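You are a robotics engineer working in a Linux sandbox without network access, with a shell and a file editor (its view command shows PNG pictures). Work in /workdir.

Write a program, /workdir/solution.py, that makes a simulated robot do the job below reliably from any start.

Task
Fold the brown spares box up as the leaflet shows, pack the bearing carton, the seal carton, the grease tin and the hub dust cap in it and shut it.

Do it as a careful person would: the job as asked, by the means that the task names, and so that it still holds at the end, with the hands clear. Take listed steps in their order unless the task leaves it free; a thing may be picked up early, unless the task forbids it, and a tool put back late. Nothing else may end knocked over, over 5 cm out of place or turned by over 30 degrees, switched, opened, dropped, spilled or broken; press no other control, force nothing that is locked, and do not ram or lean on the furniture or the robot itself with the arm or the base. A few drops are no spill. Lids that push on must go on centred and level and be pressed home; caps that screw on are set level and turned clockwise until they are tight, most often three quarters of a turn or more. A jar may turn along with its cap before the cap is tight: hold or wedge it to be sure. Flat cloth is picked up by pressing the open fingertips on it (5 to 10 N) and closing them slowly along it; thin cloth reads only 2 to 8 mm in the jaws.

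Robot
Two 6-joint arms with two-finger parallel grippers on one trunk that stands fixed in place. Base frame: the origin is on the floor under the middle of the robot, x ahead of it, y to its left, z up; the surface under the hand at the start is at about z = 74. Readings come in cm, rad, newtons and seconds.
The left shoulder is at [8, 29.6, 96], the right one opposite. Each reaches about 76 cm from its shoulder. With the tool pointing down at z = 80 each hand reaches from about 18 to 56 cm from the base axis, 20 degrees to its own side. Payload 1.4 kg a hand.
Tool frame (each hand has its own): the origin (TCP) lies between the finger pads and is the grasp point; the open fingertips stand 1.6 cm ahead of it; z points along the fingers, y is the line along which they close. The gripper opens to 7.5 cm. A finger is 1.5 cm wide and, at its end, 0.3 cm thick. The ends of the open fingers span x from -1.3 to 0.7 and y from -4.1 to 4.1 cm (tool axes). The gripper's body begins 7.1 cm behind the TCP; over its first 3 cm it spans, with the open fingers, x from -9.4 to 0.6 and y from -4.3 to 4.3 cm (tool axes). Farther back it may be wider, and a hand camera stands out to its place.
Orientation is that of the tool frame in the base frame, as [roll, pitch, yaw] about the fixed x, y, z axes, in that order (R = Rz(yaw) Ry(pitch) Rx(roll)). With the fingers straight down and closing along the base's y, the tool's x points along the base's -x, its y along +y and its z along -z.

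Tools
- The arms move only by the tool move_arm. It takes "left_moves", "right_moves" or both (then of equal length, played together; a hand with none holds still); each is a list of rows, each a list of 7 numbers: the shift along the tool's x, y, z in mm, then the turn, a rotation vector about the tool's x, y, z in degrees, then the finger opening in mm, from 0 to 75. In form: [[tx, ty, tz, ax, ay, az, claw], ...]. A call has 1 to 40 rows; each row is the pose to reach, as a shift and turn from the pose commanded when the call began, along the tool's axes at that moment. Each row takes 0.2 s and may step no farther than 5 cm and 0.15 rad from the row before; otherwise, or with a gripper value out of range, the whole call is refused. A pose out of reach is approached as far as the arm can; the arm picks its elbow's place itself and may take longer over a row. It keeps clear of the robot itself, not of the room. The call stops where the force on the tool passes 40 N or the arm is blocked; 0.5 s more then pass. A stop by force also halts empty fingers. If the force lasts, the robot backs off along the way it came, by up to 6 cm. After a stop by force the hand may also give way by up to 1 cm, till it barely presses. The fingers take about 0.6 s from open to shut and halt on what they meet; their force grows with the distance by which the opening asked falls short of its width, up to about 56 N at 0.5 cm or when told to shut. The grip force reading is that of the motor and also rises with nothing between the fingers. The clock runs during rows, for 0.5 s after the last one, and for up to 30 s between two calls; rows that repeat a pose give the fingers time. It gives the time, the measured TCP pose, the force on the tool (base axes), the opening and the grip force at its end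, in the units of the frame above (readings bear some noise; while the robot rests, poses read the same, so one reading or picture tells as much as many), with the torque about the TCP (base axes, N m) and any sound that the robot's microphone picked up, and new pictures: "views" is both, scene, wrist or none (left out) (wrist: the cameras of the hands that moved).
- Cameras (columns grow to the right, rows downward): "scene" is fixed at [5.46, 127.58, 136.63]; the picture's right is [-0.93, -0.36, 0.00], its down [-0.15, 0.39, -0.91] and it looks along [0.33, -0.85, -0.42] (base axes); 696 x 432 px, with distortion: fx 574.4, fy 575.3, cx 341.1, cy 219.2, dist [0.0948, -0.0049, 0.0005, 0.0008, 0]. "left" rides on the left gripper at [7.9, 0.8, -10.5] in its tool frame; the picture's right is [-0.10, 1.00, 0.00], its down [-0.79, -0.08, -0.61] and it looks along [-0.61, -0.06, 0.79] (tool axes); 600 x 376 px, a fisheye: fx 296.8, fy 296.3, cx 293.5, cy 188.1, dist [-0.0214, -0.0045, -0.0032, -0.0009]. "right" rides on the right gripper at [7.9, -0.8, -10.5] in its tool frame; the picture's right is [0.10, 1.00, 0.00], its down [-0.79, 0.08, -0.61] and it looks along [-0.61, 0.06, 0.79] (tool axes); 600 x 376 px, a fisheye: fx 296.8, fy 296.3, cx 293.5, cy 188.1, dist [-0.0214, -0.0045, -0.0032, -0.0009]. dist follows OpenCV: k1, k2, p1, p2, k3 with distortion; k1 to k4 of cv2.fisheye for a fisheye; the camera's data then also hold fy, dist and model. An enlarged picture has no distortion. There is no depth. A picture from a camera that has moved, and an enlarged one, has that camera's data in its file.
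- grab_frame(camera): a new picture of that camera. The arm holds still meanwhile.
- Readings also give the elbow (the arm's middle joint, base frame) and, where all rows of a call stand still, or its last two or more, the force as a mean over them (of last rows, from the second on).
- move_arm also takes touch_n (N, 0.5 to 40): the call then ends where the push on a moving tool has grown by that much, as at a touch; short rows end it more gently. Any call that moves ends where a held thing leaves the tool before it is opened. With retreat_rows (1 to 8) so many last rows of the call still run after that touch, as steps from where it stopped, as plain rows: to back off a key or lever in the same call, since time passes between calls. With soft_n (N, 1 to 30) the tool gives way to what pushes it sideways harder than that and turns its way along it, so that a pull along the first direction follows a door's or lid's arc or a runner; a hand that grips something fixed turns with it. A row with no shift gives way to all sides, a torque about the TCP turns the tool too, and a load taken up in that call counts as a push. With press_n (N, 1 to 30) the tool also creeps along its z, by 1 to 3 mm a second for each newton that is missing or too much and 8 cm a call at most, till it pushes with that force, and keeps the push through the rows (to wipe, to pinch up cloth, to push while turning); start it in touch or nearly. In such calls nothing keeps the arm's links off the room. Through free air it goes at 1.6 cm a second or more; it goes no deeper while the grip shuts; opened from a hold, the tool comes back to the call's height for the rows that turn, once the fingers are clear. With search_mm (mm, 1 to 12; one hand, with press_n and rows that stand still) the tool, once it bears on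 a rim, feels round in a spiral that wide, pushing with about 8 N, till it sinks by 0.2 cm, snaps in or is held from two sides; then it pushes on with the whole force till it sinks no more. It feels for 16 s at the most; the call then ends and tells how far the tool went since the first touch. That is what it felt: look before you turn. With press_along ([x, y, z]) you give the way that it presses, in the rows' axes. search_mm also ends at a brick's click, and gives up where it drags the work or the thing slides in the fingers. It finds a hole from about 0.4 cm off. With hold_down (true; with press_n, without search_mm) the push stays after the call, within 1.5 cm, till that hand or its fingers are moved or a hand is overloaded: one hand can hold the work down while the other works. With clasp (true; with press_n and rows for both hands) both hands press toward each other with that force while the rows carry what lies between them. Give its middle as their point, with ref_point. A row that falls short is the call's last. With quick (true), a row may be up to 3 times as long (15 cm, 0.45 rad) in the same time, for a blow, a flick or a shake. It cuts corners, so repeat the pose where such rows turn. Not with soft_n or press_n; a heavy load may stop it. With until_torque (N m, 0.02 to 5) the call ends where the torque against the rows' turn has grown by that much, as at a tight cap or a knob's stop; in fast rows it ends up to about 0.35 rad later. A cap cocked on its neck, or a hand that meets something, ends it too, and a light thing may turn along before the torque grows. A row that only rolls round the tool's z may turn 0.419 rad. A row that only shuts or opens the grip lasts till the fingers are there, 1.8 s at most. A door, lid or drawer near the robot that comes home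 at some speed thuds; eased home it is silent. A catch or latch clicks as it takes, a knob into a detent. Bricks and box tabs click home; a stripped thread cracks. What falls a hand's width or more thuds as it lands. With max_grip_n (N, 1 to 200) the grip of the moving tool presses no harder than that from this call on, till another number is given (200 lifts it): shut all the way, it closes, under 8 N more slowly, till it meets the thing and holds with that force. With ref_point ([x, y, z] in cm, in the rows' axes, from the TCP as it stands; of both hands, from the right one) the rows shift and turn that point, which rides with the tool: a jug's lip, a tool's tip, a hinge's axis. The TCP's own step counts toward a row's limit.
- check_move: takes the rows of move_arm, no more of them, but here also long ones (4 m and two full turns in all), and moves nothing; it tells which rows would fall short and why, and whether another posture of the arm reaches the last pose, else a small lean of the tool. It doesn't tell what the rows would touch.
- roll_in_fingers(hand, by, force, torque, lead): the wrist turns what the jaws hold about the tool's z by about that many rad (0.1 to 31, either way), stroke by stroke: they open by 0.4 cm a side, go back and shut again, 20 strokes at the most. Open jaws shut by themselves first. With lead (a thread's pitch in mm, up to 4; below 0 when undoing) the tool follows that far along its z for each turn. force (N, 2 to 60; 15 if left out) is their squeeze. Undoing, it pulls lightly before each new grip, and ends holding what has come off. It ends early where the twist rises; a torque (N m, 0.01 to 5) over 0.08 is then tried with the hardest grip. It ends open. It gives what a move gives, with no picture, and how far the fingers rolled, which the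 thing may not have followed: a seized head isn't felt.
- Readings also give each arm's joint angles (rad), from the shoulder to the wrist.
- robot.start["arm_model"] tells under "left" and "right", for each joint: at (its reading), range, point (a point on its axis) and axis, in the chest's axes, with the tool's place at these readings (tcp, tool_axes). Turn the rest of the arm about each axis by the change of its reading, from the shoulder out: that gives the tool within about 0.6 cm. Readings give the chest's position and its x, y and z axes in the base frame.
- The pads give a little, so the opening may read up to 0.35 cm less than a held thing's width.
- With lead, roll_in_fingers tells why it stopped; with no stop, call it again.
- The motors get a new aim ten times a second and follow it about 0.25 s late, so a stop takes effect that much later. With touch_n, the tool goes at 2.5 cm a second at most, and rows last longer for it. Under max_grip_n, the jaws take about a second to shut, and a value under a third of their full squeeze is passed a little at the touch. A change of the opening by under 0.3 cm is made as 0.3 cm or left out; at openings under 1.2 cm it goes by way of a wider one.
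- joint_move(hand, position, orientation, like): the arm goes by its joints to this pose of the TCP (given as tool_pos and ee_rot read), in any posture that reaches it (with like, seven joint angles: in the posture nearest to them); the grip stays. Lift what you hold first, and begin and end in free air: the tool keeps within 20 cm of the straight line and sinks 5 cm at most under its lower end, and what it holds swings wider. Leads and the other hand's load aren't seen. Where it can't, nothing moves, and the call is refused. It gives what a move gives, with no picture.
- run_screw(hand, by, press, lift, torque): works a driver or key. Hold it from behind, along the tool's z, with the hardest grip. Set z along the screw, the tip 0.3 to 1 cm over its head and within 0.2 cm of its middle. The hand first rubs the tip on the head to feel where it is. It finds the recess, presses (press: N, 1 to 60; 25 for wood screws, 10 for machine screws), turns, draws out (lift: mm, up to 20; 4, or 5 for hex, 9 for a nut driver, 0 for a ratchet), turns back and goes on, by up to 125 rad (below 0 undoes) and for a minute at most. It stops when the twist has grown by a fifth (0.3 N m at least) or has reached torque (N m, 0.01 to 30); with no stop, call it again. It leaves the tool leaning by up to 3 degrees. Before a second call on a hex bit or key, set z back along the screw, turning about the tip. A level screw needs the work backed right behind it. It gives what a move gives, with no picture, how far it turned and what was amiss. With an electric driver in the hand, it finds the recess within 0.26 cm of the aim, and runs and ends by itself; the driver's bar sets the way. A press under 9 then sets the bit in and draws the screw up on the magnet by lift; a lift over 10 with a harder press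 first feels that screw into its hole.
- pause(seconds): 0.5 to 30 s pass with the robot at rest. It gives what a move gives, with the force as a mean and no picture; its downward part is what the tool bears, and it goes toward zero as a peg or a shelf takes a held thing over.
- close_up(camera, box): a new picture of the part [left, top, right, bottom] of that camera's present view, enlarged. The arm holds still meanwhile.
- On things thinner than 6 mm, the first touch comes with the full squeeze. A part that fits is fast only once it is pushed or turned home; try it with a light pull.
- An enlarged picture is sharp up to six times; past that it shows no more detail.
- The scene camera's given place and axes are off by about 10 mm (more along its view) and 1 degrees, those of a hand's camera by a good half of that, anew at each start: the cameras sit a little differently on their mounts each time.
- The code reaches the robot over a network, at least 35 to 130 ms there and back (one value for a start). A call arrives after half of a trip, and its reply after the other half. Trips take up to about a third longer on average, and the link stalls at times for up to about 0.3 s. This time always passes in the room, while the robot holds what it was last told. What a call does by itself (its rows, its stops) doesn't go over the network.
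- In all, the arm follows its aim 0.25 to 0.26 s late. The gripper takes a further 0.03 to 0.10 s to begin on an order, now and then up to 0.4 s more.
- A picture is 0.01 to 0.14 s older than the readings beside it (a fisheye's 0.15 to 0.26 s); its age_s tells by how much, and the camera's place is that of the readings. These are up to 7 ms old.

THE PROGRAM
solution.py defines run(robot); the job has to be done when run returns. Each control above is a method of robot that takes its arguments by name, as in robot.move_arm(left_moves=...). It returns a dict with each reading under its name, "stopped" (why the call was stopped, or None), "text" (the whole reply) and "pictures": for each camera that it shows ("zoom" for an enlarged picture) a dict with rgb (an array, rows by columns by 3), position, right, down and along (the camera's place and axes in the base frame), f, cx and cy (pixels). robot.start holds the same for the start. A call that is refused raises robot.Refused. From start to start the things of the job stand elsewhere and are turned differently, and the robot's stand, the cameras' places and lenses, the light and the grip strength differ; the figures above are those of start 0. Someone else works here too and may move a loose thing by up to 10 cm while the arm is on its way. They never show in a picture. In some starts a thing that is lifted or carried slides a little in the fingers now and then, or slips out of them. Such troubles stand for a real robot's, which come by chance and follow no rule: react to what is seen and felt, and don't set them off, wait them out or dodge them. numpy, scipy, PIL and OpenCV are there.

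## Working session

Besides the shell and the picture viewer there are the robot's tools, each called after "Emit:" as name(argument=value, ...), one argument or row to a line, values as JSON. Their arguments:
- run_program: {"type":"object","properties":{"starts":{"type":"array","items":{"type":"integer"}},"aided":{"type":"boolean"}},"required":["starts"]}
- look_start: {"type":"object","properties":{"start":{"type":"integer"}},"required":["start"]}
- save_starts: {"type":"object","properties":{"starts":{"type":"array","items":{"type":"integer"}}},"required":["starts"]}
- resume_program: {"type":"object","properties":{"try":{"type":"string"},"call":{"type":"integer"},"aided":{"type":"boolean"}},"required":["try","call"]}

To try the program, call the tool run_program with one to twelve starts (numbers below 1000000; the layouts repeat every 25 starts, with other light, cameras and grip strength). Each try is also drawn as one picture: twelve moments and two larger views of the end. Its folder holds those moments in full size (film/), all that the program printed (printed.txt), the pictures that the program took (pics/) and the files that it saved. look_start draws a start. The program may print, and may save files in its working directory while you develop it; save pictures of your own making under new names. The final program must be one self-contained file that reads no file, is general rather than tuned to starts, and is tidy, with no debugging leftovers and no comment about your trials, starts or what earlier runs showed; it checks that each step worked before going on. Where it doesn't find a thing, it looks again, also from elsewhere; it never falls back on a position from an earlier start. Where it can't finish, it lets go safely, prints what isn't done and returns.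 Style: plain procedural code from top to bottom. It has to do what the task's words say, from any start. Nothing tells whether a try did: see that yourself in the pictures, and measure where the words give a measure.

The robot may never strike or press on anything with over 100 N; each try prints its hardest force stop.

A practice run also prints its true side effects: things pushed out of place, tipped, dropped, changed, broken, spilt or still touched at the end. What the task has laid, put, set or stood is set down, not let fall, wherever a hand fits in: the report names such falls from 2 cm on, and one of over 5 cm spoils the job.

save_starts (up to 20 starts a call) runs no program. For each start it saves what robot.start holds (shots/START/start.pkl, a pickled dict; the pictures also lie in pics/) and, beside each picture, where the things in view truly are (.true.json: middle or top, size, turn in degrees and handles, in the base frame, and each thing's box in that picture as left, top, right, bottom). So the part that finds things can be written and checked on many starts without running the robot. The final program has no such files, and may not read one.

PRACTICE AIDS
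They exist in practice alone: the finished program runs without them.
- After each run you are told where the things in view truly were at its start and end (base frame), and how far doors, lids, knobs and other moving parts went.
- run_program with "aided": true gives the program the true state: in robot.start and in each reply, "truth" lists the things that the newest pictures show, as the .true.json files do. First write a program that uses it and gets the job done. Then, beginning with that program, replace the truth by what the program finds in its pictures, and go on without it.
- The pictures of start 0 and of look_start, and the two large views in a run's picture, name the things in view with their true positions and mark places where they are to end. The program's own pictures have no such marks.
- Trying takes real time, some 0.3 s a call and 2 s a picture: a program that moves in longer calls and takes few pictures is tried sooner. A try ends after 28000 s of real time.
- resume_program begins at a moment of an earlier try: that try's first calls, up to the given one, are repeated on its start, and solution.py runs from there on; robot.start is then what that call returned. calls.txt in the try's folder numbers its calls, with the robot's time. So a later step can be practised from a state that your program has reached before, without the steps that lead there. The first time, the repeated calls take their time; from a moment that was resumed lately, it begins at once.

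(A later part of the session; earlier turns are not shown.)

Emit:
run_program(
  starts=[10023,10024,731406,558213,904420,217735,660002,48811,392219,875507,140926,999990],
)

```text
start 10023: the program ran to its end; ended at 1455 s after 588 calls; force stops 0; side effects: none; picture: runs/092_start10023/film.png
truly, at the start (base frame, cm): brown spares box middle [50.1, 9.3, 74.1], turned -177.0 degrees; bearing carton middle [28.0, 41.0, 75.0], turned 28.0 degrees; brown spares box inside top [50.1, 9.1, 74.3], turned -177.0 degrees; seal carton middle [41.9, 36.5, 74.9], turned 35.0 degrees; grease tin middle [34.8, -26.1, 75.1], turned 42.0 degrees; hub dust cap middle [27.2, -9.1, 75.1], turned -24.0 degrees; brown spares box right back ear middle [39.4, -3.0, 74.1], turned to 0.0 degrees (shut 90.0, open 0.0); brown spares box right side middle [38.8, 8.8, 74.1], turned to 0.0 degrees (shut 90.0, open 0.0); brown spares box right lid wing middle [40.9, -14.6, 74.1], turned to 0.0 degrees (shut 90.0, open 0.0); brown spares box right front ear middle [38.2, 20.5, 74.1], turned to -0.0 degrees (shut 90.0, open 0.0); brown spares box back wall middle [50.6, -2.5, 74.1], turned to -0.0 degrees (shut 90.0, open 0.0); brown spares box lid middle [51.2, -13.8, 74.1], turned to 0.0 degrees (shut 90.0, open 0.0); brown spares box inner wall middle [49.2, 27.0, 74.1], turned to -0.0 degrees (shut 90.0, open 0.0); brown spares box wall top middle [49.4, 24.1, 74.1], turned to -0.0 degrees (shut 90.0, open 0.0); brown spares box front wall middle [49.5, 21.1, 74.1], turned to -0.0 degrees (shut 90.0, open 0.0); brown spares box lid flap middle [51.7, -24.6, 74.1], turned to 0.0 degrees (shut 90.0, open 0.0)
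truly, at the end (base frame, cm): brown spares box middle [38.7, 2.6, 74.1], turned -156.0 degrees; brown spares box inside top [38.8, 2.4, 74.3], turned -156.0 degrees; brown spares box wall top middle [35.1, 10.7, 79.5], turned to 88.4 degrees (shut 90.0, open 0.0); brown spares box left front ear middle [40.4, 13.0, 76.8], turned to 89.6 degrees (shut 90.0, open 0.0); brown spares box front wall middle [35.0, 11.0, 76.8], turned to 89.5 degrees (shut 90.0, open 0.0); brown spares box inner wall middle [35.3, 10.3, 76.9], turned to 91.1 degrees (shut 90.0, open 0.0); brown spares box lid flap middle [35.4, 9.9, 77.3], turned to 87.1 degrees (shut 90.0, open 0.0); brown spares box right back ear middle [37.0, -7.8, 76.8], turned to 90.1 degrees (shut 90.0, open 0.0); brown spares box back wall middle [42.4, -5.9, 76.8], turned to 87.7 degrees (shut 90.0, open 0.0); brown spares box lid middle [39.0, 1.9, 79.5], turned to 92.3 degrees (shut 90.0, open 0.0); brown spares box left lid wing middle [46.2, 5.5, 77.4], turned to 92.9 degrees (shut 90.0, open 0.0); brown spares box left side middle [46.6, 6.1, 76.8], turned to 89.6 degrees (shut 90.0, open 0.0); brown spares box right lid wing middle [31.4, -1.1, 77.4], turned to 91.3 degrees (shut 90.0, open 0.0); brown spares box right side middle [30.7, -1.0, 76.8], turned to 89.3 degrees (shut 90.0, open 0.0)
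truly, parts that move: brown spares box right back ear turns from 90 (shut) to 0 (open) degrees: 0 at the start, -38.8 to 161.5 on the way, 90.1 at the end; brown spares box right side turns from 90 (shut) to 0 (open) degrees: 0 at the start, 0 to 150.8 on the way, 89.3 at the end; brown spares box right lid wing turns from 90 (shut) to 0 (open) degrees: 0 at the start, 0 to 156 on the way, 91.3 at the end; brown spares box right front ear turns from 90 (shut) to 0 (open) degrees: -0 at the start, -38.3 to 152.4 on the way, 89.6 at the end; brown spares box back wall turns from 90 (shut) to 0 (open) degrees: -0 at the start, -0.8 to 90.6 on the way, 87.7 at the end; brown spares box lid turns from 90 (shut) to 0 (open) degrees: 0 at the start, -0.2 to 92.3 on the way, 92.3 at the end; brown spares box inner wall turns from 90 (shut) to 0 (open) degrees: -0 at the start, -0 to 130.4 on the way, 91.1 at the end; brown spares box wall top turns from 90 (shut) to 0 (open) degrees: -0 at the start, -2.2 to 90.4 on the way, 88.4 at the end
Trying the bearing carton again: the bearing carton slipped out of the fingers.
The box is folded, packed and shut.

start 10024: the program ran to its end; ended at 1324 s after 535 calls; force stops 0; side effects: none; picture: runs/092_start10024/film.png
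truly, at the start (base frame, cm): brown spares box middle [42.3, -2.9, 74.1], turned 140.0 degrees; bearing carton middle [32.2, 25.6, 75.0], turned -59.0 degrees; brown spares box inside top [42.2, -3.1, 74.3], turned 140.0 degrees; seal carton middle [47.0, 29.2, 74.9], turned -172.0 degrees; grease tin middle [44.5, -30.8, 75.1], turned 79.0 degrees; hub dust cap middle [58.2, -23.3, 75.1], turned -41.0 degrees; brown spares box right front ear middle [41.2, 13.3, 74.1], turned to -0.0 degrees (shut 90.0, open 0.0); brown spares box right side middle [33.6, 4.3, 74.1], turned to 0.0 degrees (shut 90.0, open 0.0); brown spares box right back ear middle [26.1, -4.7, 74.1], turned to 0.0 degrees (shut 90.0, open 0.0); brown spares box right lid wing middle [19.4, -14.4, 74.1], turned to 0.0 degrees (shut 90.0, open 0.0); brown spares box front wall middle [49.9, 6.1, 74.1], turned to -0.0 degrees (shut 90.0, open 0.0); brown spares box back wall middle [34.7, -12.0, 74.1], turned to -0.0 degrees (shut 90.0, open 0.0); brown spares box wall top middle [51.8, 8.4, 74.1], turned to -0.0 degrees (shut 90.0, open 0.0); brown spares box inner wall middle [53.7, 10.7, 74.1], turned to -0.0 degrees (shut 90.0, open 0.0); brown spares box lid middle [27.5, -20.7, 74.1], turned to 0.0 degrees (shut 90.0, open 0.0); brown spares box lid flap middle [20.5, -29.0, 74.1], turned to 0.0 degrees (shut 90.0, open 0.0)
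truly, at the end (base frame, cm): brown spares box middle [39.1, 1.7, 74.1], turned -159.0 degrees; brown spares box inside top [39.1, 1.6, 74.3], turned -159.0 degrees; brown spares box wall top middle [35.8, 10.0, 79.5], turned to 87.6 degrees (shut 90.0, open 0.0); brown spares box front wall middle [35.7, 10.3, 76.8], turned to 89.5 degrees (shut 90.0, open 0.0); brown spares box left front ear middle [41.2, 12.1, 76.8], turned to 89.6 degrees (shut 90.0, open 0.0); brown spares box inner wall middle [36.0, 9.6, 76.9], turned to 91.7 degrees (shut 90.0, open 0.0); brown spares box lid flap middle [36.1, 9.2, 77.3], turned to 87.5 degrees (shut 90.0, open 0.0); brown spares box right front ear middle [30.5, 7.9, 76.8], turned to 89.6 degrees (shut 90.0, open 0.0); brown spares box right back ear middle [36.9, -8.6, 76.8], turned to 89.6 degrees (shut 90.0, open 0.0); brown spares box back wall middle [42.5, -6.9, 76.8], turned to 87.7 degrees (shut 90.0, open 0.0); brown spares box lid middle [39.3, 1.1, 79.5], turned to 92.2 degrees (shut 90.0, open 0.0); brown spares box right lid wing middle [31.7, -1.5, 77.4], turned to 93.8 degrees (shut 90.0, open 0.0); brown spares box right side middle [31.0, -1.4, 76.8], turned to 89.3 degrees (shut 90.0, open 0.0); brown spares box left lid wing middle [46.8, 4.4, 77.4], turned to 91.4 degrees (shut 90.0, open 0.0); brown spares box left side middle [47.2, 4.9, 76.8], turned to 89.3 degrees (shut 90.0, open 0.0)
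truly, parts that move: brown spares box right front ear turns from 90 (shut) to 0 (open) degrees: -0 at the start, -38.4 to 152.4 on the way, 89.6 at the end; brown spares box right side turns from 90 (shut) to 0 (open) degrees: 0 at the start, 0 to 150.9 on the way, 89.3 at the end; brown spares box right back ear turns from 90 (shut) to 0 (open) degrees: 0 at the start, -38.9 to 160.8 on the way, 89.6 at the end; brown spares box right lid wing turns from 90 (shut) to 0 (open) degrees: 0 at the start, 0 to 159.9 on the way, 93.8 at the end; brown spares box front wall turns from 90 (shut) to 0 (open) degrees: -0 at the start, -0.4 to 90.5 on the way, 89.5 at the end; brown spares box back wall turns from 90 (shut) to 0 (open) degrees: -0 at the start, -1.4 to 90.5 on the way, 87.7 at the end; brown spares box wall top turns from 90 (shut) to 0 (open) degrees: -0 at the start, -2.3 to 89.8 on the way, 87.6 at the end; brown spares box inner wall turns from 90 (shut) to 0 (open) degrees: -0 at the start, -0 to 129.8 on the way, 91.7 at the end
The box is folded, packed and shut.

start 731406: the program ran to its end; ended at 1387 s after 557 calls; force stops 0; side effects: none; picture: runs/092_start731406/film.png
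truly, at the start (base frame, cm): brown spares box middle [47.0, -9.5, 74.1], turned 6.0 degrees; bearing carton middle [27.1, 23.2, 75.0], turned 175.0 degrees; brown spares box inside top [47.0, -9.3, 74.3], turned 6.0 degrees; seal carton middle [71.0, 26.6, 74.9], turned -118.0 degrees; grease tin middle [44.8, -43.1, 75.1], turned -4.0 degrees; hub dust cap middle [30.3, -32.7, 75.1], turned -163.0 degrees; brown spares box left front ear middle [37.0, -22.3, 74.1], turned to -0.0 degrees (shut 90.0, open 0.0); brown spares box left back ear middle [34.6, 1.1, 74.1], turned to 0.0 degrees (shut 90.0, open 0.0); brown spares box left lid wing middle [34.5, 12.8, 74.1], turned to 0.0 degrees (shut 90.0, open 0.0); brown spares box left side middle [35.8, -10.6, 74.1], turned to 0.0 degrees (shut 90.0, open 0.0); brown spares box front wall middle [48.2, -21.3, 74.1], turned to -0.0 degrees (shut 90.0, open 0.0); brown spares box wall top middle [48.5, -24.2, 74.1], turned to -0.0 degrees (shut 90.0, open 0.0); brown spares box inner wall middle [48.8, -27.2, 74.1], turned to -0.0 degrees (shut 90.0, open 0.0); brown spares box lid middle [44.7, 13.5, 74.1], turned to 0.0 degrees (shut 90.0, open 0.0); brown spares box back wall middle [45.9, 2.3, 74.1], turned to -0.0 degrees (shut 90.0, open 0.0); brown spares box lid flap middle [43.7, 24.3, 74.1], turned to 0.0 degrees (shut 90.0, open 0.0)
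truly, at the end (base frame, cm): brown spares box middle [38.9, -2.3, 74.1], turned -24.0 degrees; brown spares box wall top middle [35.3, -10.4, 79.5], turned to 88.4 degrees (shut 90.0, open 0.0); brown spares box front wall middle [35.2, -10.8, 76.8], turned to 89.5 degrees (shut 90.0, open 0.0); brown spares box inner wall middle [35.5, -10.1, 76.9], turned to 90.8 degrees (shut 90.0, open 0.0); brown spares box lid flap middle [35.6, -9.7, 77.3], turned to 87.6 degrees (shut 90.0, open 0.0); brown spares box left back ear middle [37.1, 8.0, 76.8], turned to 91.7 degrees (shut 90.0, open 0.0); brown spares box back wall middle [42.6, 6.1, 76.8], turned to 87.8 degrees (shut 90.0, open 0.0); brown spares box left lid wing middle [31.5, 1.2, 77.4], turned to 91.5 degrees (shut 90.0, open 0.0); brown spares box left side middle [30.9, 1.1, 76.8], turned to 89.3 degrees (shut 90.0, open 0.0); brown spares box lid middle [39.1, -1.7, 79.5], turned to 92.1 degrees (shut 90.0, open 0.0); brown spares box right lid wing middle [46.4, -5.3, 77.4], turned to 92.2 degrees (shut 90.0, open 0.0); brown spares box right side middle [46.8, -5.8, 76.8], turned to 89.9 degrees (shut 90.0, open 0.0)
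truly, parts that move: brown spares box left front ear turns from 90 (shut) to 0 (open) degrees: -0 at the start, -34.1 to 152.3 on the way, 89.6 at the end; brown spares box left back ear turns from 90 (shut) to 0 (open) degrees: 0 at the start, -34.5 to 161.4 on the way, 91.7 at the end; brown spares box left lid wing turns from 90 (shut) to 0 (open) degrees: 0 at the start, 0 to 155.1 on the way, 91.5 at the end; brown spares box left side turns from 90 (shut) to 0 (open) degrees: 0 at the start, 0 to 149.8 on the way, 89.3 at the end; brown spares box front wall turns from 90 (shut) to 0 (open) degrees: -0 at the start, -0.3 to 90.6 on the way, 89.5 at the end; brown spares box wall top turns from 90 (shut) to 0 (open) degrees: -0 at the start, -2.3 to 90.4 on the way, 88.4 at the end; brown spares box inner wall turns from 90 (shut) to 0 (open) degrees: -0 at the start, -0 to 129.1 on the way, 90.8 at the end; brown spares box lid turns from 90 (shut) to 0 (open) degrees: 0 at the start, -0.3 to 92.1 on the way, 92.1 at the end
Trying the hub dust cap again: the hub dust cap slipped out of the fingers.
The box is folded, packed and shut.

start 558213: the program ran to its end; ended at 1421 s after 557 calls; force stops 1, the hardest at 40 N; side effects: none; picture: runs/092_start558213/film.png
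truly, at the start (base frame, cm): brown spares box middle [37.8, -10.6, 74.1], turned -32.0 degrees; bearing carton middle [35.9, 19.7, 75.0], turned -155.0 degrees; brown spares box inside top [37.9, -10.5, 74.3], turned -32.0 degrees; seal carton middle [36.1, 29.4, 74.9], turned 132.0 degrees; grease tin middle [64.6, -38.7, 75.1], turned 145.0 degrees; hub dust cap middle [61.4, -56.7, 75.1], turned 11.0 degrees; brown spares box inner wall middle [28.4, -25.7, 74.1], turned to -0.0 degrees (shut 90.0, open 0.0); brown spares box wall top middle [29.9, -23.2, 74.1], turned to -0.0 degrees (shut 90.0, open 0.0); brown spares box front wall middle [31.5, -20.7, 74.1], turned to -0.0 degrees (shut 90.0, open 0.0); brown spares box left back ear middle [34.4, 5.3, 74.1], turned to 0.0 degrees (shut 90.0, open 0.0); brown spares box right front ear middle [41.2, -26.6, 74.1], turned to -0.0 degrees (shut 90.0, open 0.0); brown spares box left side middle [28.2, -4.7, 74.1], turned to 0.0 degrees (shut 90.0, open 0.0); brown spares box left front ear middle [22.0, -14.7, 74.1], turned to -0.0 degrees (shut 90.0, open 0.0); brown spares box left lid wing middle [41.4, 14.7, 74.1], turned to 0.0 degrees (shut 90.0, open 0.0); brown spares box right side middle [47.4, -16.6, 74.1], turned to 0.0 degrees (shut 90.0, open 0.0); brown spares box back wall middle [44.0, -0.6, 74.1], turned to -0.0 degrees (shut 90.0, open 0.0)
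truly, at the end (base frame, cm): brown spares box middle [38.7, -3.2, 74.1], turned -23.0 degrees; brown spares box inside top [38.7, -3.1, 74.3], turned -23.0 degrees; brown spares box wall top middle [35.2, -11.4, 79.5], turned to 87.1 degrees (shut 90.0, open 0.0); brown spares box front wall middle [35.1, -11.7, 76.8], turned to 89.5 degrees (shut 90.0, open 0.0); brown spares box inner wall middle [35.3, -11.0, 76.9], turned to 92.3 degrees (shut 90.0, open 0.0); brown spares box lid flap middle [35.5, -10.6, 77.3], turned to 87.2 degrees (shut 90.0, open 0.0); brown spares box left back ear middle [36.8, 7.2, 76.8], turned to 89.6 degrees (shut 90.0, open 0.0); brown spares box back wall middle [42.3, 5.3, 76.8], turned to 87.6 degrees (shut 90.0, open 0.0); brown spares box lid middle [39.0, -2.6, 79.5], turned to 92.3 degrees (shut 90.0, open 0.0); brown spares box right lid wing middle [46.3, -6.1, 77.4], turned to 92.3 degrees (shut 90.0, open 0.0); brown spares box right side middle [46.6, -6.6, 76.8], turned to 90.1 degrees (shut 90.0, open 0.0); brown spares box left lid wing middle [31.3, 0.3, 77.4], turned to 91.5 degrees (shut 90.0, open 0.0); brown spares box left side middle [30.7, 0.2, 76.8], turned to 89.3 degrees (shut 90.0, open 0.0)
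truly, parts that move: brown spares box inner wall turns from 90 (shut) to 0 (open) degrees: -0 at the start, -0 to 128.9 on the way, 92.3 at the end; brown spares box wall top turns from 90 (shut) to 0 (open) degrees: -0 at the start, -2.3 to 89.8 on the way, 87.1 at the end; brown spares box front wall turns from 90 (shut) to 0 (open) degrees: -0 at the start, -0.3 to 90.6 on the way, 89.5 at the end; brown spares box left back ear turns from 90 (shut) to 0 (open) degrees: 0 at the start, -27 to 161.1 on the way, 89.6 at the end; brown spares box right front ear turns from 90 (shut) to 0 (open) degrees: -0 at the start, -43 to 151.8 on the way, 89.6 at the end; brown spares box left side turns from 90 (shut) to 0 (open) degrees: 0 at the start, 0 to 147.3 on the way, 89.3 at the end; brown spares box left front ear turns from 90 (shut) to 0 (open) degrees: -0 at the start, -26.6 to 152.2 on the way, 89.6 at the end; brown spares box left lid wing turns from 90 (shut) to 0 (open) degrees: 0 at the start, 0 to 155.8 on the way, 91.5 at the end
Trying the far side wall again: a move was cut short: stopped in row 6 (left hand): the force on the tool passed its limit at 40 N (the readings are from after the stop); the commanded pose is now the measured one.
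The box is folded, packed and shut.

start 904420: the program ran to its end; ended at 1417 s after 551 calls; force stops 0; side effects: none; picture: runs/092_start904420/film.png
truly, at the start (base frame, cm): brown spares box middle [50.2, 10.2, 74.1], turned -169.0 degrees; bearing carton middle [26.2, 35.9, 75.0], turned -70.0 degrees; brown spares box inside top [50.2, 10.0, 74.3], turned -169.0 degrees; seal carton middle [55.9, 52.3, 74.9], turned -156.0 degrees; grease tin middle [24.4, -17.2, 75.1], turned 16.0 degrees; hub dust cap middle [46.5, -36.7, 75.1], turned -132.0 degrees; brown spares box right front ear middle [36.8, 19.6, 74.1], turned to -0.0 degrees (shut 90.0, open 0.0); brown spares box right back ear middle [41.3, -3.5, 74.1], turned to 0.0 degrees (shut 90.0, open 0.0); brown spares box wall top middle [47.4, 24.7, 74.1], turned to -0.0 degrees (shut 90.0, open 0.0); brown spares box front wall middle [47.9, 21.8, 74.1], turned to -0.0 degrees (shut 90.0, open 0.0); brown spares box inner wall middle [46.8, 27.6, 74.1], turned to -0.0 degrees (shut 90.0, open 0.0); brown spares box right side middle [39.0, 8.0, 74.1], turned to 0.0 degrees (shut 90.0, open 0.0); brown spares box right lid wing middle [44.5, -14.8, 74.1], turned to 0.0 degrees (shut 90.0, open 0.0); brown spares box back wall middle [52.4, -1.4, 74.1], turned to -0.0 degrees (shut 90.0, open 0.0); brown spares box left front ear middle [59.0, 23.8, 74.1], turned to -0.0 degrees (shut 90.0, open 0.0); brown spares box lid middle [54.5, -12.5, 74.1], turned to 0.0 degrees (shut 90.0, open 0.0)
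truly, at the end (base frame, cm): brown spares box middle [40.0, 2.0, 74.1], turned -158.0 degrees; brown spares box inside top [40.0, 1.8, 74.3], turned -158.0 degrees; seal carton middle [34.6, 4.0, 75.2], turned 112.0 degrees; brown spares box wall top middle [36.6, 10.2, 79.5], turned to 85.4 degrees (shut 90.0, open 0.0); brown spares box front wall middle [36.5, 10.5, 76.8], turned to 89.5 degrees (shut 90.0, open 0.0); brown spares box left front ear middle [41.9, 12.3, 76.8], turned to 89.6 degrees (shut 90.0, open 0.0); brown spares box inner wall middle [36.7, 9.8, 76.9], turned to 94.0 degrees (shut 90.0, open 0.0); brown spares box lid flap middle [36.9, 9.4, 77.3], turned to 87.2 degrees (shut 90.0, open 0.0); brown spares box right back ear middle [38.0, -8.4, 76.8], turned to 89.6 degrees (shut 90.0, open 0.0); brown spares box back wall middle [43.5, -6.6, 76.8], turned to 87.6 degrees (shut 90.0, open 0.0); brown spares box lid middle [40.2, 1.3, 79.5], turned to 92.3 degrees (shut 90.0, open 0.0); brown spares box right lid wing middle [32.5, -1.5, 77.4], turned to 90.0 degrees (shut 90.0, open 0.0); brown spares box right side middle [31.9, -1.3, 76.8], turned to 89.3 degrees (shut 90.0, open 0.0); brown spares box left lid wing middle [47.6, 4.7, 77.4], turned to 92.5 degrees (shut 90.0, open 0.0); brown spares box left side middle [48.0, 5.3, 76.8], turned to 89.7 degrees (shut 90.0, open 0.0)
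truly, parts that move: brown spares box right front ear turns from 90 (shut) to 0 (open) degrees: -0 at the start, -36.5 to 152.1 on the way, 89.6 at the end; brown spares box right back ear turns from 90 (shut) to 0 (open) degrees: 0 at the start, -37 to 161.6 on the way, 89.6 at the end; brown spares box wall top turns from 90 (shut) to 0 (open) degrees: -0 at the start, -2.3 to 87.8 on the way, 85.4 at the end; brown spares box front wall turns from 90 (shut) to 0 (open) degrees: -0 at the start, -0.2 to 90.6 on the way, 89.5 at the end; brown spares box inner wall turns from 90 (shut) to 0 (open) degrees: -0 at the start, -0.1 to 130.2 on the way, 94 at the end; brown spares box right side turns from 90 (shut) to 0 (open) degrees: 0 at the start, 0 to 150.4 on the way, 89.3 at the end; brown spares box right lid wing turns from 90 (shut) to 0 (open) degrees: 0 at the start, 0 to 152.8 on the way, 90 at the end; brown spares box back wall turns from 90 (shut) to 0 (open) degrees: -0 at the start, -1.2 to 90.5 on the way, 87.6 at the end
Trying the far lid wing again: a move was cut short: out of reach.
The box is folded, packed and shut.

start 217735: the program ran to its end; ended at 1395 s after 562 calls; force stops 1, the hardest at 40 N; side effects: none; picture: runs/092_start217735/film.png
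truly, at the start (base frame, cm): brown spares box middle [42.0, 8.5, 74.1], turned 19.0 degrees; bearing carton middle [31.8, 48.5, 75.0], turned 52.0 degrees; brown spares box inside top [41.9, 8.7, 74.3], turned 19.0 degrees; seal carton middle [52.9, 36.5, 74.9], turned 179.0 degrees; grease tin middle [66.2, -22.8, 75.1], turned 162.0 degrees; hub dust cap middle [46.9, -35.7, 75.1], turned -52.0 degrees; brown spares box lid flap middle [31.1, 40.7, 74.1], turned to 0.0 degrees (shut 90.0, open 0.0); brown spares box lid middle [34.6, 30.4, 74.1], turned to 0.0 degrees (shut 90.0, open 0.0); brown spares box right lid wing middle [44.2, 34.1, 74.1], turned to 0.0 degrees (shut 90.0, open 0.0); brown spares box left lid wing middle [24.7, 27.5, 74.1], turned to 0.0 degrees (shut 90.0, open 0.0); brown spares box back wall middle [38.2, 19.7, 74.1], turned to -0.0 degrees (shut 90.0, open 0.0); brown spares box right back ear middle [48.9, 23.3, 74.1], turned to 0.0 degrees (shut 90.0, open 0.0)
truly, at the end (base frame, cm): brown spares box middle [39.9, -2.4, 74.1], turned -22.0 degrees; seal carton middle [36.9, 2.2, 75.2], turned 158.0 degrees; brown spares box wall top middle [36.6, -10.7, 79.5], turned to 87.3 degrees (shut 90.0, open 0.0); brown spares box front wall middle [36.5, -11.0, 76.8], turned to 89.5 degrees (shut 90.0, open 0.0); brown spares box inner wall middle [36.7, -10.3, 76.9], turned to 92.0 degrees (shut 90.0, open 0.0); brown spares box lid flap middle [36.9, -9.9, 77.3], turned to 87.4 degrees (shut 90.0, open 0.0); brown spares box left back ear middle [37.8, 7.9, 76.8], turned to 89.5 degrees (shut 90.0, open 0.0); brown spares box back wall middle [43.3, 6.2, 76.8], turned to 87.6 degrees (shut 90.0, open 0.0); brown spares box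 lid middle [40.1, -1.8, 79.5], turned to 92.2 degrees (shut 90.0, open 0.0); brown spares box right lid wing middle [47.6, -5.1, 77.4], turned to 91.8 degrees (shut 90.0, open 0.0); brown spares box left lid wing middle [32.4, 0.9, 77.4], turned to 91.5 degrees (shut 90.0, open 0.0); brown spares box right side middle [47.9, -5.6, 76.8], turned to 90.0 degrees (shut 90.0, open 0.0); brown spares box left side middle [31.8, 0.8, 76.8], turned to 89.3 degrees (shut 90.0, open 0.0)
truly, parts that move: brown spares box lid flap turns from 90 (shut) to 0 (open) degrees: 0 at the start, -14.8 to 109.2 on the way, 87.4 at the end; brown spares box lid turns from 90 (shut) to 0 (open) degrees: 0 at the start, -0.3 to 92.2 on the way, 92.2 at the end; brown spares box right lid wing turns from 90 (shut) to 0 (open) degrees: 0 at the start, 0 to 155.4 on the way, 91.8 at the end; brown spares box left lid wing turns from 90 (shut) to 0 (open) degrees: 0 at the start, 0 to 156.2 on the way, 91.5 at the end; brown spares box back wall turns from 90 (shut) to 0 (open) degrees: -0 at the start, -1.6 to 90.6 on the way, 87.6 at the end; brown spares box right back ear turns from 90 (shut) to 0 (open) degrees: 0 at the start, -41.5 to 159.5 on the way, 89.5 at the end; brown spares box left back ear turns from 90 (shut) to 0 (open) degrees: 0 at the start, -33.7 to 161 on the way, 89.5 at the end; brown spares box left side turns from 90 (shut) to 0 (open) degrees: 0 at the start, 0 to 149.7 on the way, 89.3 at the end
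Trying the far side wall again: a move was cut short: stopped in row 6 (left hand): the force on the tool passed its limit at 40 N (the readings are from after the stop); the commanded pose is now the measured one.
The box is folded, packed and shut.

start 660002: the program ran to its end; ended at 1393 s after 548 calls; force stops 1, the hardest at 40 N; side effects: none; picture: runs/092_start660002/film.png
truly, at the start (base frame, cm): brown spares box middle [50.2, 14.8, 74.1], turned 164.0 degrees; bearing carton middle [67.0, 43.5, 75.0], turned 107.0 degrees; brown spares box inside top [50.1, 14.6, 74.3], turned 164.0 degrees; seal carton middle [29.4, 16.0, 74.9], turned 5.0 degrees; grease tin middle [62.4, -21.3, 75.1], turned -30.0 degrees; hub dust cap middle [25.6, -19.5, 75.1], turned 105.0 degrees; brown spares box right lid wing middle [33.7, -4.9, 74.1], turned to 0.0 degrees (shut 90.0, open 0.0); brown spares box right side middle [39.3, 17.9, 74.1], turned to 0.0 degrees (shut 90.0, open 0.0); brown spares box right front ear middle [42.6, 29.2, 74.1], turned to -0.0 degrees (shut 90.0, open 0.0); brown spares box right back ear middle [36.0, 6.6, 74.1], turned to 0.0 degrees (shut 90.0, open 0.0); brown spares box lid middle [43.7, -7.4, 74.1], turned to 0.0 degrees (shut 90.0, open 0.0); brown spares box lid flap middle [40.7, -17.8, 74.1], turned to 0.0 degrees (shut 90.0, open 0.0); brown spares box front wall middle [53.5, 26.1, 74.1], turned to -0.0 degrees (shut 90.0, open 0.0); brown spares box back wall middle [46.8, 3.4, 74.1], turned to -0.0 degrees (shut 90.0, open 0.0); brown spares box wall top middle [54.3, 29.0, 74.1], turned to -0.0 degrees (shut 90.0, open 0.0); brown spares box inner wall middle [55.1, 31.8, 74.1],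 turned to -0.0 degrees (shut 90.0, open 0.0)
truly, at the end (base frame, cm): brown spares box middle [38.4, 1.4, 74.1], turned -158.0 degrees; bearing carton middle [39.8, 6.3, 75.3], turned 21.0 degrees; brown spares box inside top [38.5, 1.2, 74.3], turned -158.0 degrees; brown spares box wall top middle [35.1, 9.6, 79.5], turned to 88.7 degrees (shut 90.0, open 0.0); brown spares box front wall middle [35.0, 9.9, 76.8], turned to 89.5 degrees (shut 90.0, open 0.0); brown spares box left front ear middle [40.5, 11.7, 76.8], turned to 89.6 degrees (shut 90.0, open 0.0); brown spares box inner wall middle [35.3, 9.3, 76.9], turned to 90.8 degrees (shut 90.0, open 0.0); brown spares box lid flap middle [35.5, 8.9, 77.3], turned to 87.2 degrees (shut 90.0, open 0.0); brown spares box right front ear middle [29.8, 7.5, 76.8], turned to 89.6 degrees (shut 90.0, open 0.0); brown spares box right back ear middle [36.4, -8.9, 76.8], turned to 89.5 degrees (shut 90.0, open 0.0); brown spares box back wall middle [41.9, -7.2, 76.8], turned to 87.6 degrees (shut 90.0, open 0.0); brown spares box right lid wing middle [31.0, -2.0, 77.4], turned to 91.1 degrees (shut 90.0, open 0.0); brown spares box right side middle [30.4, -1.8, 76.8], turned to 89.3 degrees (shut 90.0, open 0.0); brown spares box lid middle [38.7, 0.7, 79.5], turned to 92.3 degrees (shut 90.0, open 0.0); brown spares box left side middle [46.5, 4.6, 76.8], turned to 90.0 degrees (shut 90.0, open 0.0)
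truly, parts that move: brown spares box right lid wing turns from 90 (shut) to 0 (open) degrees: 0 at the start, 0 to 154.9 on the way, 91.1 at the end; brown spares box right side turns from 90 (shut) to 0 (open) degrees: 0 at the start, 0 to 152.1 on the way, 89.3 at the end; brown spares box right front ear turns from 90 (shut) to 0 (open) degrees: -0 at the start, -42.5 to 152.5 on the way, 89.6 at the end; brown spares box right back ear turns from 90 (shut) to 0 (open) degrees: 0 at the start, -42.9 to 161.3 on the way, 89.5 at the end; brown spares box lid turns from 90 (shut) to 0 (open) degrees: 0 at the start, -0.3 to 92.3 on the way, 92.3 at the end; brown spares box lid flap turns from 90 (shut) to 0 (open) degrees: 0 at the start, -13.7 to 109 on the way, 87.2 at the end; brown spares box front wall turns from 90 (shut) to 0 (open) degrees: -0 at the start, -0.3 to 90.6 on the way, 89.5 at the end; brown spares box back wall turns from 90 (shut) to 0 (open) degrees: -0 at the start, -1.2 to 90.6 on the way, 87.6 at the end
Trying the near side wall again: a move was cut short: stopped in row 3 (right hand): the force on the tool passed its limit at 40 N (the readings are from after the stop); the commanded pose is now the measured one.
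The box is folded, packed and shut.

start 48811: the program ran to its end; ended at 1347 s after 537 calls; force stops 0; side effects: none; picture: runs/092_start48811/film.png
truly, at the start (base frame, cm): brown spares box middle [48.0, 4.3, 74.1], turned -168.0 degrees; bearing carton middle [43.8, 33.6, 75.0], turned -70.0 degrees; brown spares box inside top [48.0, 4.1, 74.3], turned -168.0 degrees; seal carton middle [42.5, 44.7, 74.9], turned -166.0 degrees; grease tin middle [65.4, -38.0, 75.1], turned 100.0 degrees; hub dust cap middle [33.2, -22.9, 75.1], turned 152.0 degrees; brown spares box right front ear middle [34.6, 13.5, 74.1], turned to -0.0 degrees (shut 90.0, open 0.0); brown spares box right back ear middle [39.3, -9.5, 74.1], turned to 0.0 degrees (shut 90.0, open 0.0); brown spares box inner wall middle [44.4, 21.7, 74.1], turned to -0.0 degrees (shut 90.0, open 0.0); brown spares box wall top middle [45.0, 18.8, 74.1], turned to -0.0 degrees (shut 90.0, open 0.0); brown spares box right lid wing middle [42.6, -20.8, 74.1], turned to 0.0 degrees (shut 90.0, open 0.0); brown spares box front wall middle [45.6, 15.9, 74.1], turned to -0.0 degrees (shut 90.0, open 0.0); brown spares box right side middle [36.9, 2.0, 74.1], turned to 0.0 degrees (shut 90.0, open 0.0); brown spares box back wall middle [50.4, -7.3, 74.1], turned to -0.0 degrees (shut 90.0, open 0.0); brown spares box lid middle [52.6, -18.4, 74.1], turned to 0.0 degrees (shut 90.0, open 0.0); brown spares box left front ear middle [56.7, 18.0, 74.1], turned to -0.0 degrees (shut 90.0, open 0.0)
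truly, at the end (base frame, cm): brown spares box middle [39.3, 2.9, 74.1], turned -157.0 degrees; brown spares box inside top [39.4, 2.7, 74.3], turned -157.0 degrees; brown spares box wall top middle [35.8, 11.0, 79.5], turned to 88.7 degrees (shut 90.0, open 0.0); brown spares box front wall middle [35.6, 11.3, 76.8], turned to 89.5 degrees (shut 90.0, open 0.0); brown spares box left front ear middle [41.0, 13.3, 76.8], turned to 89.6 degrees (shut 90.0, open 0.0); brown spares box inner wall middle [35.9, 10.7, 76.9], turned to 90.8 degrees (shut 90.0, open 0.0); brown spares box lid flap middle [36.1, 10.2, 77.2], turned to 87.1 degrees (shut 90.0, open 0.0); brown spares box right back ear middle [37.5, -7.5, 76.8], turned to 89.5 degrees (shut 90.0, open 0.0); brown spares box back wall middle [43.0, -5.6, 76.8], turned to 87.6 degrees (shut 90.0, open 0.0); brown spares box lid middle [39.6, 2.2, 79.4], turned to 92.4 degrees (shut 90.0, open 0.0); brown spares box left lid wing middle [46.9, 5.8, 77.4], turned to 91.0 degrees (shut 90.0, open 0.0); brown spares box left side middle [47.2, 6.3, 76.8], turned to 90.0 degrees (shut 90.0, open 0.0); brown spares box right lid wing middle [31.9, -0.7, 77.4], turned to 90.6 degrees (shut 90.0, open 0.0); brown spares box right side middle [31.3, -0.6, 76.8], turned to 89.3 degrees (shut 90.0, open 0.0)
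truly, parts that move: brown spares box right front ear turns from 90 (shut) to 0 (open) degrees: -0 at the start, -32.5 to 152.1 on the way, 89.6 at the end; brown spares box right back ear turns from 90 (shut) to 0 (open) degrees: 0 at the start, -33 to 161.5 on the way, 89.5 at the end; brown spares box inner wall turns from 90 (shut) to 0 (open) degrees: -0 at the start, -0 to 125.9 on the way, 90.8 at the end; brown spares box wall top turns from 90 (shut) to 0 (open) degrees: -0 at the start, -2.3 to 90 on the way, 88.7 at the end; brown spares box right lid wing turns from 90 (shut) to 0 (open) degrees: 0 at the start, 0 to 154 on the way, 90.6 at the end; brown spares box front wall turns from 90 (shut) to 0 (open) degrees: -0 at the start, -0.4 to 90.6 on the way, 89.5 at the end; brown spares box right side turns from 90 (shut) to 0 (open) degrees: 0 at the start, 0 to 149.4 on the way, 89.3 at the end; brown spares box back wall turns from 90 (shut) to 0 (open) degrees: -0 at the start, -1 to 90.5 on the way, 87.6 at the end
The box is folded, packed and shut.

start 392219: the program ran to its end; ended at 1405 s after 539 calls; force stops 0; side effects: none; picture: runs/092_start392219/film.png
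truly, at the start (base frame, cm): brown spares box middle [51.1, 7.1, 74.1], turned 153.0 degrees; bearing carton middle [72.3, 32.5, 75.0], turned -43.0 degrees; brown spares box inside top [51.0, 7.0, 74.3], turned 153.0 degrees; seal carton middle [30.5, 18.0, 74.9], turned -176.0 degrees; grease tin middle [49.1, -37.8, 75.1], turned -155.0 degrees; hub dust cap middle [55.9, -28.4, 75.1], turned 94.0 degrees; brown spares box right side middle [41.0, 12.2, 74.1], turned to 0.0 degrees (shut 90.0, open 0.0); brown spares box right front ear middle [46.3, 22.7, 74.1], turned to -0.0 degrees (shut 90.0, open 0.0); brown spares box right back ear middle [35.7, 1.7, 74.1], turned to 0.0 degrees (shut 90.0, open 0.0); brown spares box right lid wing middle [31.4, -9.3, 74.1], turned to 0.0 degrees (shut 90.0, open 0.0); brown spares box front wall middle [56.4, 17.7, 74.1], turned to -0.0 degrees (shut 90.0, open 0.0); brown spares box wall top middle [57.8, 20.4, 74.1], turned to -0.0 degrees (shut 90.0, open 0.0); brown spares box lid middle [40.7, -13.6, 74.1], turned to 0.0 degrees (shut 90.0, open 0.0); brown spares box back wall middle [45.8, -3.5, 74.1], turned to -0.0 degrees (shut 90.0, open 0.0); brown spares box inner wall middle [59.1, 23.0, 74.1], turned to -0.0 degrees (shut 90.0, open 0.0); brown spares box lid flap middle [35.9, -23.2, 74.1], turned to 0.0 degrees (shut 90.0, open 0.0)
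truly, at the end (base frame, cm): brown spares box middle [38.6, 2.1, 74.1], turned -156.0 degrees; bearing carton middle [39.7, 6.3, 75.3], turned -67.0 degrees; brown spares box inside top [38.6, 1.9, 74.3], turned -156.0 degrees; brown spares box wall top middle [34.9, 10.2, 79.5], turned to 87.9 degrees (shut 90.0, open 0.0); brown spares box front wall middle [34.8, 10.5, 76.8], turned to 89.5 degrees (shut 90.0, open 0.0); brown spares box left front ear middle [40.1, 12.5, 76.8], turned to 89.6 degrees (shut 90.0, open 0.0); brown spares box inner wall middle [35.1, 9.8, 76.9], turned to 91.7 degrees (shut 90.0, open 0.0); brown spares box lid flap middle [35.3, 9.4, 77.3], turned to 87.2 degrees (shut 90.0, open 0.0); brown spares box right front ear middle [29.7, 7.8, 76.8], turned to 89.6 degrees (shut 90.0, open 0.0); brown spares box right back ear middle [37.0, -8.3, 76.8], turned to 89.6 degrees (shut 90.0, open 0.0); brown spares box back wall middle [42.4, -6.4, 76.8], turned to 87.6 degrees (shut 90.0, open 0.0); brown spares box right lid wing middle [31.3, -1.6, 77.4], turned to 92.9 degrees (shut 90.0, open 0.0); brown spares box right side middle [30.7, -1.5, 76.8], turned to 89.3 degrees (shut 90.0, open 0.0); brown spares box lid middle [38.9, 1.4, 79.5], turned to 92.2 degrees (shut 90.0, open 0.0); brown spares box left lid wing middle [46.1, 5.1, 77.4], turned to 92.0 degrees (shut 90.0, open 0.0); brown spares box left side middle [46.4, 5.7, 76.8], turned to 90.3 degrees (shut 90.0, open 0.0)
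truly, parts that move: brown spares box right side turns from 90 (shut) to 0 (open) degrees: 0 at the start, 0 to 149.3 on the way, 89.3 at the end; brown spares box right front ear turns from 90 (shut) to 0 (open) degrees: -0 at the start, -32.6 to 152.5 on the way, 89.6 at the end; brown spares box right back ear turns from 90 (shut) to 0 (open) degrees: 0 at the start, -33.1 to 161.4 on the way, 89.6 at the end; brown spares box right lid wing turns from 90 (shut) to 0 (open) degrees: 0 at the start, 0 to 158.4 on the way, 92.9 at the end; brown spares box front wall turns from 90 (shut) to 0 (open) degrees: -0 at the start, -0.4 to 90.6 on the way, 89.5 at the end; brown spares box wall top turns from 90 (shut) to 0 (open) degrees: -0 at the start, -2.2 to 89.8 on the way, 87.9 at the end; brown spares box lid turns from 90 (shut) to 0 (open) degrees: 0 at the start, -0.2 to 92.2 on the way, 92.2 at the end; brown spares box back wall turns from 90 (shut) to 0 (open) degrees: -0 at the start, -3.1 to 90.5 on the way, 87.6 at the end
The box is folded, packed and shut.

start 875507: the program ran to its end; ended at 1371 s after 545 calls; force stops 0; side effects: none; picture: runs/092_start875507/film.png
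truly, at the start (base frame, cm): brown spares box middle [51.9, 11.9, 74.1], turned 174.0 degrees; bearing carton middle [36.9, 47.5, 75.0], turned -178.0 degrees; brown spares box inside top [51.9, 11.8, 74.3], turned 174.0 degrees; seal carton middle [65.8, 36.4, 74.9], turned 129.0 degrees; grease tin middle [37.4, -26.6, 75.1], turned -14.0 degrees; hub dust cap middle [26.2, 1.2, 75.1], turned -16.0 degrees; brown spares box right front ear middle [41.8, 24.7, 74.1], turned to -0.0 degrees (shut 90.0, open 0.0); brown spares box right lid wing middle [39.3, -10.4, 74.1], turned to 0.0 degrees (shut 90.0, open 0.0); brown spares box right back ear middle [39.5, 1.4, 74.1], turned to 0.0 degrees (shut 90.0, open 0.0); brown spares box right side middle [40.7, 13.1, 74.1], turned to 0.0 degrees (shut 90.0, open 0.0); brown spares box inner wall middle [53.7, 29.6, 74.1], turned to -0.0 degrees (shut 90.0, open 0.0); brown spares box wall top middle [53.4, 26.7, 74.1], turned to -0.0 degrees (shut 90.0, open 0.0); brown spares box lid middle [49.6, -11.1, 74.1], turned to 0.0 degrees (shut 90.0, open 0.0); brown spares box front wall middle [53.1, 23.7, 74.1], turned to -0.0 degrees (shut 90.0, open 0.0); brown spares box back wall middle [50.7, 0.2, 74.1], turned to -0.0 degrees (shut 90.0, open 0.0); brown spares box lid flap middle [48.5, -21.9, 74.1], turned to 0.0 degrees (shut 90.0, open 0.0)
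truly, at the end (base frame, cm): brown spares box middle [40.0, 2.3, 74.1], turned -156.0 degrees; brown spares box inside top [40.1, 2.1, 74.3], turned -156.0 degrees; seal carton middle [34.8, 4.8, 75.2], turned 24.0 degrees; brown spares box wall top middle [36.5, 10.4, 79.5], turned to 87.8 degrees (shut 90.0, open 0.0); brown spares box front wall middle [36.3, 10.7, 76.8], turned to 89.5 degrees (shut 90.0, open 0.0); brown spares box left front ear middle [41.7, 12.7, 76.8], turned to 89.6 degrees (shut 90.0, open 0.0); brown spares box inner wall middle [36.6, 10.1, 76.9], turned to 91.5 degrees (shut 90.0, open 0.0); brown spares box lid flap middle [36.8, 9.6, 77.2], turned to 87.2 degrees (shut 90.0, open 0.0); brown spares box right back ear middle [38.3, -8.1, 76.8], turned to 89.6 degrees (shut 90.0, open 0.0); brown spares box back wall middle [43.7, -6.2, 76.8], turned to 87.6 degrees (shut 90.0, open 0.0); brown spares box right lid wing middle [32.7, -1.3, 77.4], turned to 90.9 degrees (shut 90.0, open 0.0); brown spares box lid middle [40.3, 1.6, 79.4], turned to 92.5 degrees (shut 90.0, open 0.0); brown spares box right side middle [32.1, -1.2, 76.8], turned to 89.3 degrees (shut 90.0, open 0.0); brown spares box left lid wing middle [47.6, 5.2, 77.4], turned to 92.8 degrees (shut 90.0, open 0.0); brown spares box left side middle [48.0, 5.8, 76.8], turned to 89.8 degrees (shut 90.0, open 0.0)
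truly, parts that move: brown spares box right front ear turns from 90 (shut) to 0 (open) degrees: -0 at the start, -30.8 to 151.2 on the way, 89.6 at the end; brown spares box right lid wing turns from 90 (shut) to 0 (open) degrees: 0 at the start, 0 to 154.5 on the way, 90.9 at the end; brown spares box right back ear turns from 90 (shut) to 0 (open) degrees: 0 at the start, -31.2 to 162.2 on the way, 89.6 at the end; brown spares box right side turns from 90 (shut) to 0 (open) degrees: 0 at the start, 0 to 149 on the way, 89.3 at the end; brown spares box inner wall turns from 90 (shut) to 0 (open) degrees: -0 at the start, -0 to 128.3 on the way, 91.5 at the end; brown spares box wall top turns from 90 (shut) to 0 (open) degrees: -0 at the start, -2.2 to 90.7 on the way, 87.8 at the end; brown spares box lid turns from 90 (shut) to 0 (open) degrees: 0 at the start, -0.3 to 92.5 on the way, 92.5 at the end; brown spares box front wall turns from 90 (shut) to 0 (open) degrees: -0 at the start, -0.3 to 90.5 on the way, 89.5 at the end
The box is folded, packed and shut.

start 140926: the program ran to its end; ended at 1326 s after 542 calls; force stops 0; side effects: none; picture: runs/092_start140926/film.png
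truly, at the start (base frame, cm): brown spares box middle [42.2, -10.9, 74.1], turned 27.0 degrees; bearing carton middle [32.6, 29.3, 75.0], turned 118.0 degrees; brown spares box inside top [42.1, -10.7, 74.3], turned 27.0 degrees; seal carton middle [55.0, 20.8, 74.9], turned -18.0 degrees; grease tin middle [31.3, -33.2, 75.1], turned 98.0 degrees; hub dust cap middle [66.8, -37.1, 75.1], turned -113.0 degrees; brown spares box left side middle [32.1, -15.9, 74.1], turned to 0.0 degrees (shut 90.0, open 0.0); brown spares box left front ear middle [37.3, -26.4, 74.1], turned to -0.0 degrees (shut 90.0, open 0.0); brown spares box front wall middle [47.5, -21.5, 74.1], turned to -0.0 degrees (shut 90.0, open 0.0); brown spares box left lid wing middle [22.5, 5.5, 74.1], turned to 0.0 degrees (shut 90.0, open 0.0); brown spares box wall top middle [48.8, -24.1, 74.1], turned to -0.0 degrees (shut 90.0, open 0.0); brown spares box lid middle [31.9, 9.8, 74.1], turned to 0.0 degrees (shut 90.0, open 0.0); brown spares box left back ear middle [26.8, -5.4, 74.1], turned to 0.0 degrees (shut 90.0, open 0.0); brown spares box inner wall middle [50.1, -26.8, 74.1], turned to -0.0 degrees (shut 90.0, open 0.0); brown spares box lid flap middle [27.0, 19.5, 74.1], turned to 0.0 degrees (shut 90.0, open 0.0); brown spares box back wall middle [36.9, -0.3, 74.1], turned to -0.0 degrees (shut 90.0, open 0.0)
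truly, at the end (base frame, cm): brown spares box middle [39.6, -1.8, 74.1], turned -21.0 degrees; brown spares box wall top middle [36.5, -10.1, 79.5], turned to 87.9 degrees (shut 90.0, open 0.0); brown spares box front wall middle [36.4, -10.4, 76.8], turned to 89.5 degrees (shut 90.0, open 0.0); brown spares box inner wall middle [36.6, -9.7, 76.9], turned to 91.4 degrees (shut 90.0, open 0.0); brown spares box lid flap middle [36.8, -9.3, 77.3], turned to 87.5 degrees (shut 90.0, open 0.0); brown spares box left back ear middle [37.3, 8.4, 76.8], turned to 90.9 degrees (shut 90.0, open 0.0); brown spares box back wall middle [42.8, 6.9, 76.8], turned to 87.8 degrees (shut 90.0, open 0.0); brown spares box left lid wing middle [32.1, 1.4, 77.4], turned to 90.9 degrees (shut 90.0, open 0.0); brown spares box lid middle [39.8, -1.2, 79.5], turned to 92.1 degrees (shut 90.0, open 0.0); brown spares box left side middle [31.5, 1.2, 76.8], turned to 89.2 degrees (shut 90.0, open 0.0); brown spares box right lid wing middle [47.3, -4.3, 77.4], turned to 92.0 degrees (shut 90.0, open 0.0); brown spares box right side middle [47.7, -4.8, 76.8], turned to 89.9 degrees (shut 90.0, open 0.0)
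truly, parts that move: brown spares box left side turns from 90 (shut) to 0 (open) degrees: 0 at the start, 0 to 150.4 on the way, 89.2 at the end; brown spares box left front ear turns from 90 (shut) to 0 (open) degrees: -0 at the start, -36.4 to 152.8 on the way, 89.6 at the end; brown spares box front wall turns from 90 (shut) to 0 (open) degrees: -0 at the start, -0.4 to 90.6 on the way, 89.5 at the end; brown spares box left lid wing turns from 90 (shut) to 0 (open) degrees: 0 at the start, 0 to 154 on the way, 90.9 at the end; brown spares box wall top turns from 90 (shut) to 0 (open) degrees: -0 at the start, -2.1 to 89.7 on the way, 87.9 at the end; brown spares box lid turns from 90 (shut) to 0 (open) degrees: 0 at the start, -0.2 to 92.1 on the way, 92.1 at the end; brown spares box left back ear turns from 90 (shut) to 0 (open) degrees: 0 at the start, -36.9 to 161.2 on the way, 90.9 at the end; brown spares box inner wall turns from 90 (shut) to 0 (open) degrees: -0 at the start, -0 to 130.2 on the way, 91.4 at the end
The box is folded, packed and shut.

start 999990: the program ran to its end; ended at 1383 s after 542 calls; force stops 0; side effects: none; picture: runs/092_start999990/film.png
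truly, at the start (base frame, cm): brown spares box middle [46.9, -5.4, 74.1], turned 152.0 degrees; bearing carton middle [28.8, 15.1, 75.0], turned -101.0 degrees; brown spares box inside top [46.8, -5.5, 74.3], turned 152.0 degrees; seal carton middle [65.2, 27.4, 74.9], turned 41.0 degrees; grease tin middle [56.9, -32.7, 75.1], turned -66.0 degrees; hub dust cap middle [56.3, -54.0, 75.1], turned 125.0 degrees; brown spares box right side middle [36.9, -0.1, 74.1], turned to 0.0 degrees (shut 90.0, open 0.0); brown spares box right back ear middle [31.4, -10.5, 74.1], turned to 0.0 degrees (shut 90.0, open 0.0); brown spares box lid flap middle [30.9, -35.4, 74.1], turned to 0.0 degrees (shut 90.0, open 0.0); brown spares box right front ear middle [42.4, 10.3, 74.1], turned to -0.0 degrees (shut 90.0, open 0.0); brown spares box back wall middle [41.3, -15.8, 74.1], turned to -0.0 degrees (shut 90.0, open 0.0); brown spares box front wall middle [52.4, 5.1, 74.1], turned to -0.0 degrees (shut 90.0, open 0.0); brown spares box right lid wing middle [26.8, -21.3, 74.1], turned to 0.0 degrees (shut 90.0, open 0.0); brown spares box wall top middle [53.8, 7.7, 74.1], turned to -0.0 degrees (shut 90.0, open 0.0); brown spares box lid middle [36.0, -25.8, 74.1], turned to 0.0 degrees (shut 90.0, open 0.0); brown spares box inner wall middle [55.2, 10.3, 74.1], turned to -0.0 degrees (shut 90.0, open 0.0)
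truly, at the end (base frame, cm): brown spares box middle [39.2, 1.1, 74.1], turned -157.0 degrees; brown spares box inside top [39.2, 1.0, 74.3], turned -157.0 degrees; brown spares box wall top middle [35.7, 9.3, 79.5], turned to 88.5 degrees (shut 90.0, open 0.0); brown spares box front wall middle [35.6, 9.6, 76.8], turned to 89.5 degrees (shut 90.0, open 0.0); brown spares box left front ear middle [41.0, 11.5, 76.8], turned to 89.6 degrees (shut 90.0, open 0.0); brown spares box inner wall middle [35.9, 8.9, 76.9], turned to 90.9 degrees (shut 90.0, open 0.0); brown spares box lid flap middle [36.1, 8.5, 77.2], turned to 87.5 degrees (shut 90.0, open 0.0); brown spares box right front ear middle [30.4, 7.0, 76.8], turned to 89.6 degrees (shut 90.0, open 0.0); brown spares box right back ear middle [37.3, -9.3, 76.8], turned to 89.9 degrees (shut 90.0, open 0.0); brown spares box back wall middle [42.8, -7.4, 76.8], turned to 87.9 degrees (shut 90.0, open 0.0); brown spares box right lid wing middle [31.8, -2.3, 77.4], turned to 93.0 degrees (shut 90.0, open 0.0); brown spares box right side middle [31.2, -2.3, 76.8], turned to 89.3 degrees (shut 90.0, open 0.0); brown spares box lid middle [39.4, 0.5, 79.4], turned to 92.1 degrees (shut 90.0, open 0.0); brown spares box left lid wing middle [46.8, 3.9, 77.4], turned to 92.2 degrees (shut 90.0, open 0.0); brown spares box left side middle [47.2, 4.5, 76.8], turned to 89.3 degrees (shut 90.0, open 0.0)
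truly, parts that move: brown spares box right side turns from 90 (shut) to 0 (open) degrees: 0 at the start, 0 to 151.3 on the way, 89.3 at the end; brown spares box right back ear turns from 90 (shut) to 0 (open) degrees: 0 at the start, -40.7 to 161.6 on the way, 89.9 at the end; brown spares box lid flap turns from 90 (shut) to 0 (open) degrees: 0 at the start, -15.4 to 109.4 on the way, 87.5 at the end; brown spares box right front ear turns from 90 (shut) to 0 (open) degrees: -0 at the start, -40.3 to 152.4 on the way, 89.6 at the end; brown spares box back wall turns from 90 (shut) to 0 (open) degrees: -0 at the start, -1.1 to 90.6 on the way, 87.9 at the end; brown spares box front wall turns from 90 (shut) to 0 (open) degrees: -0 at the start, -0.3 to 90.6 on the way, 89.5 at the end; brown spares box right lid wing turns from 90 (shut) to 0 (open) degrees: 0 at the start, 0 to 155.9 on the way, 93 at the end; brown spares box wall top turns from 90 (shut) to 0 (open) degrees: -0 at the start, -2.1 to 90.9 on the way, 88.5 at the end
The box is folded, packed and shut.
```

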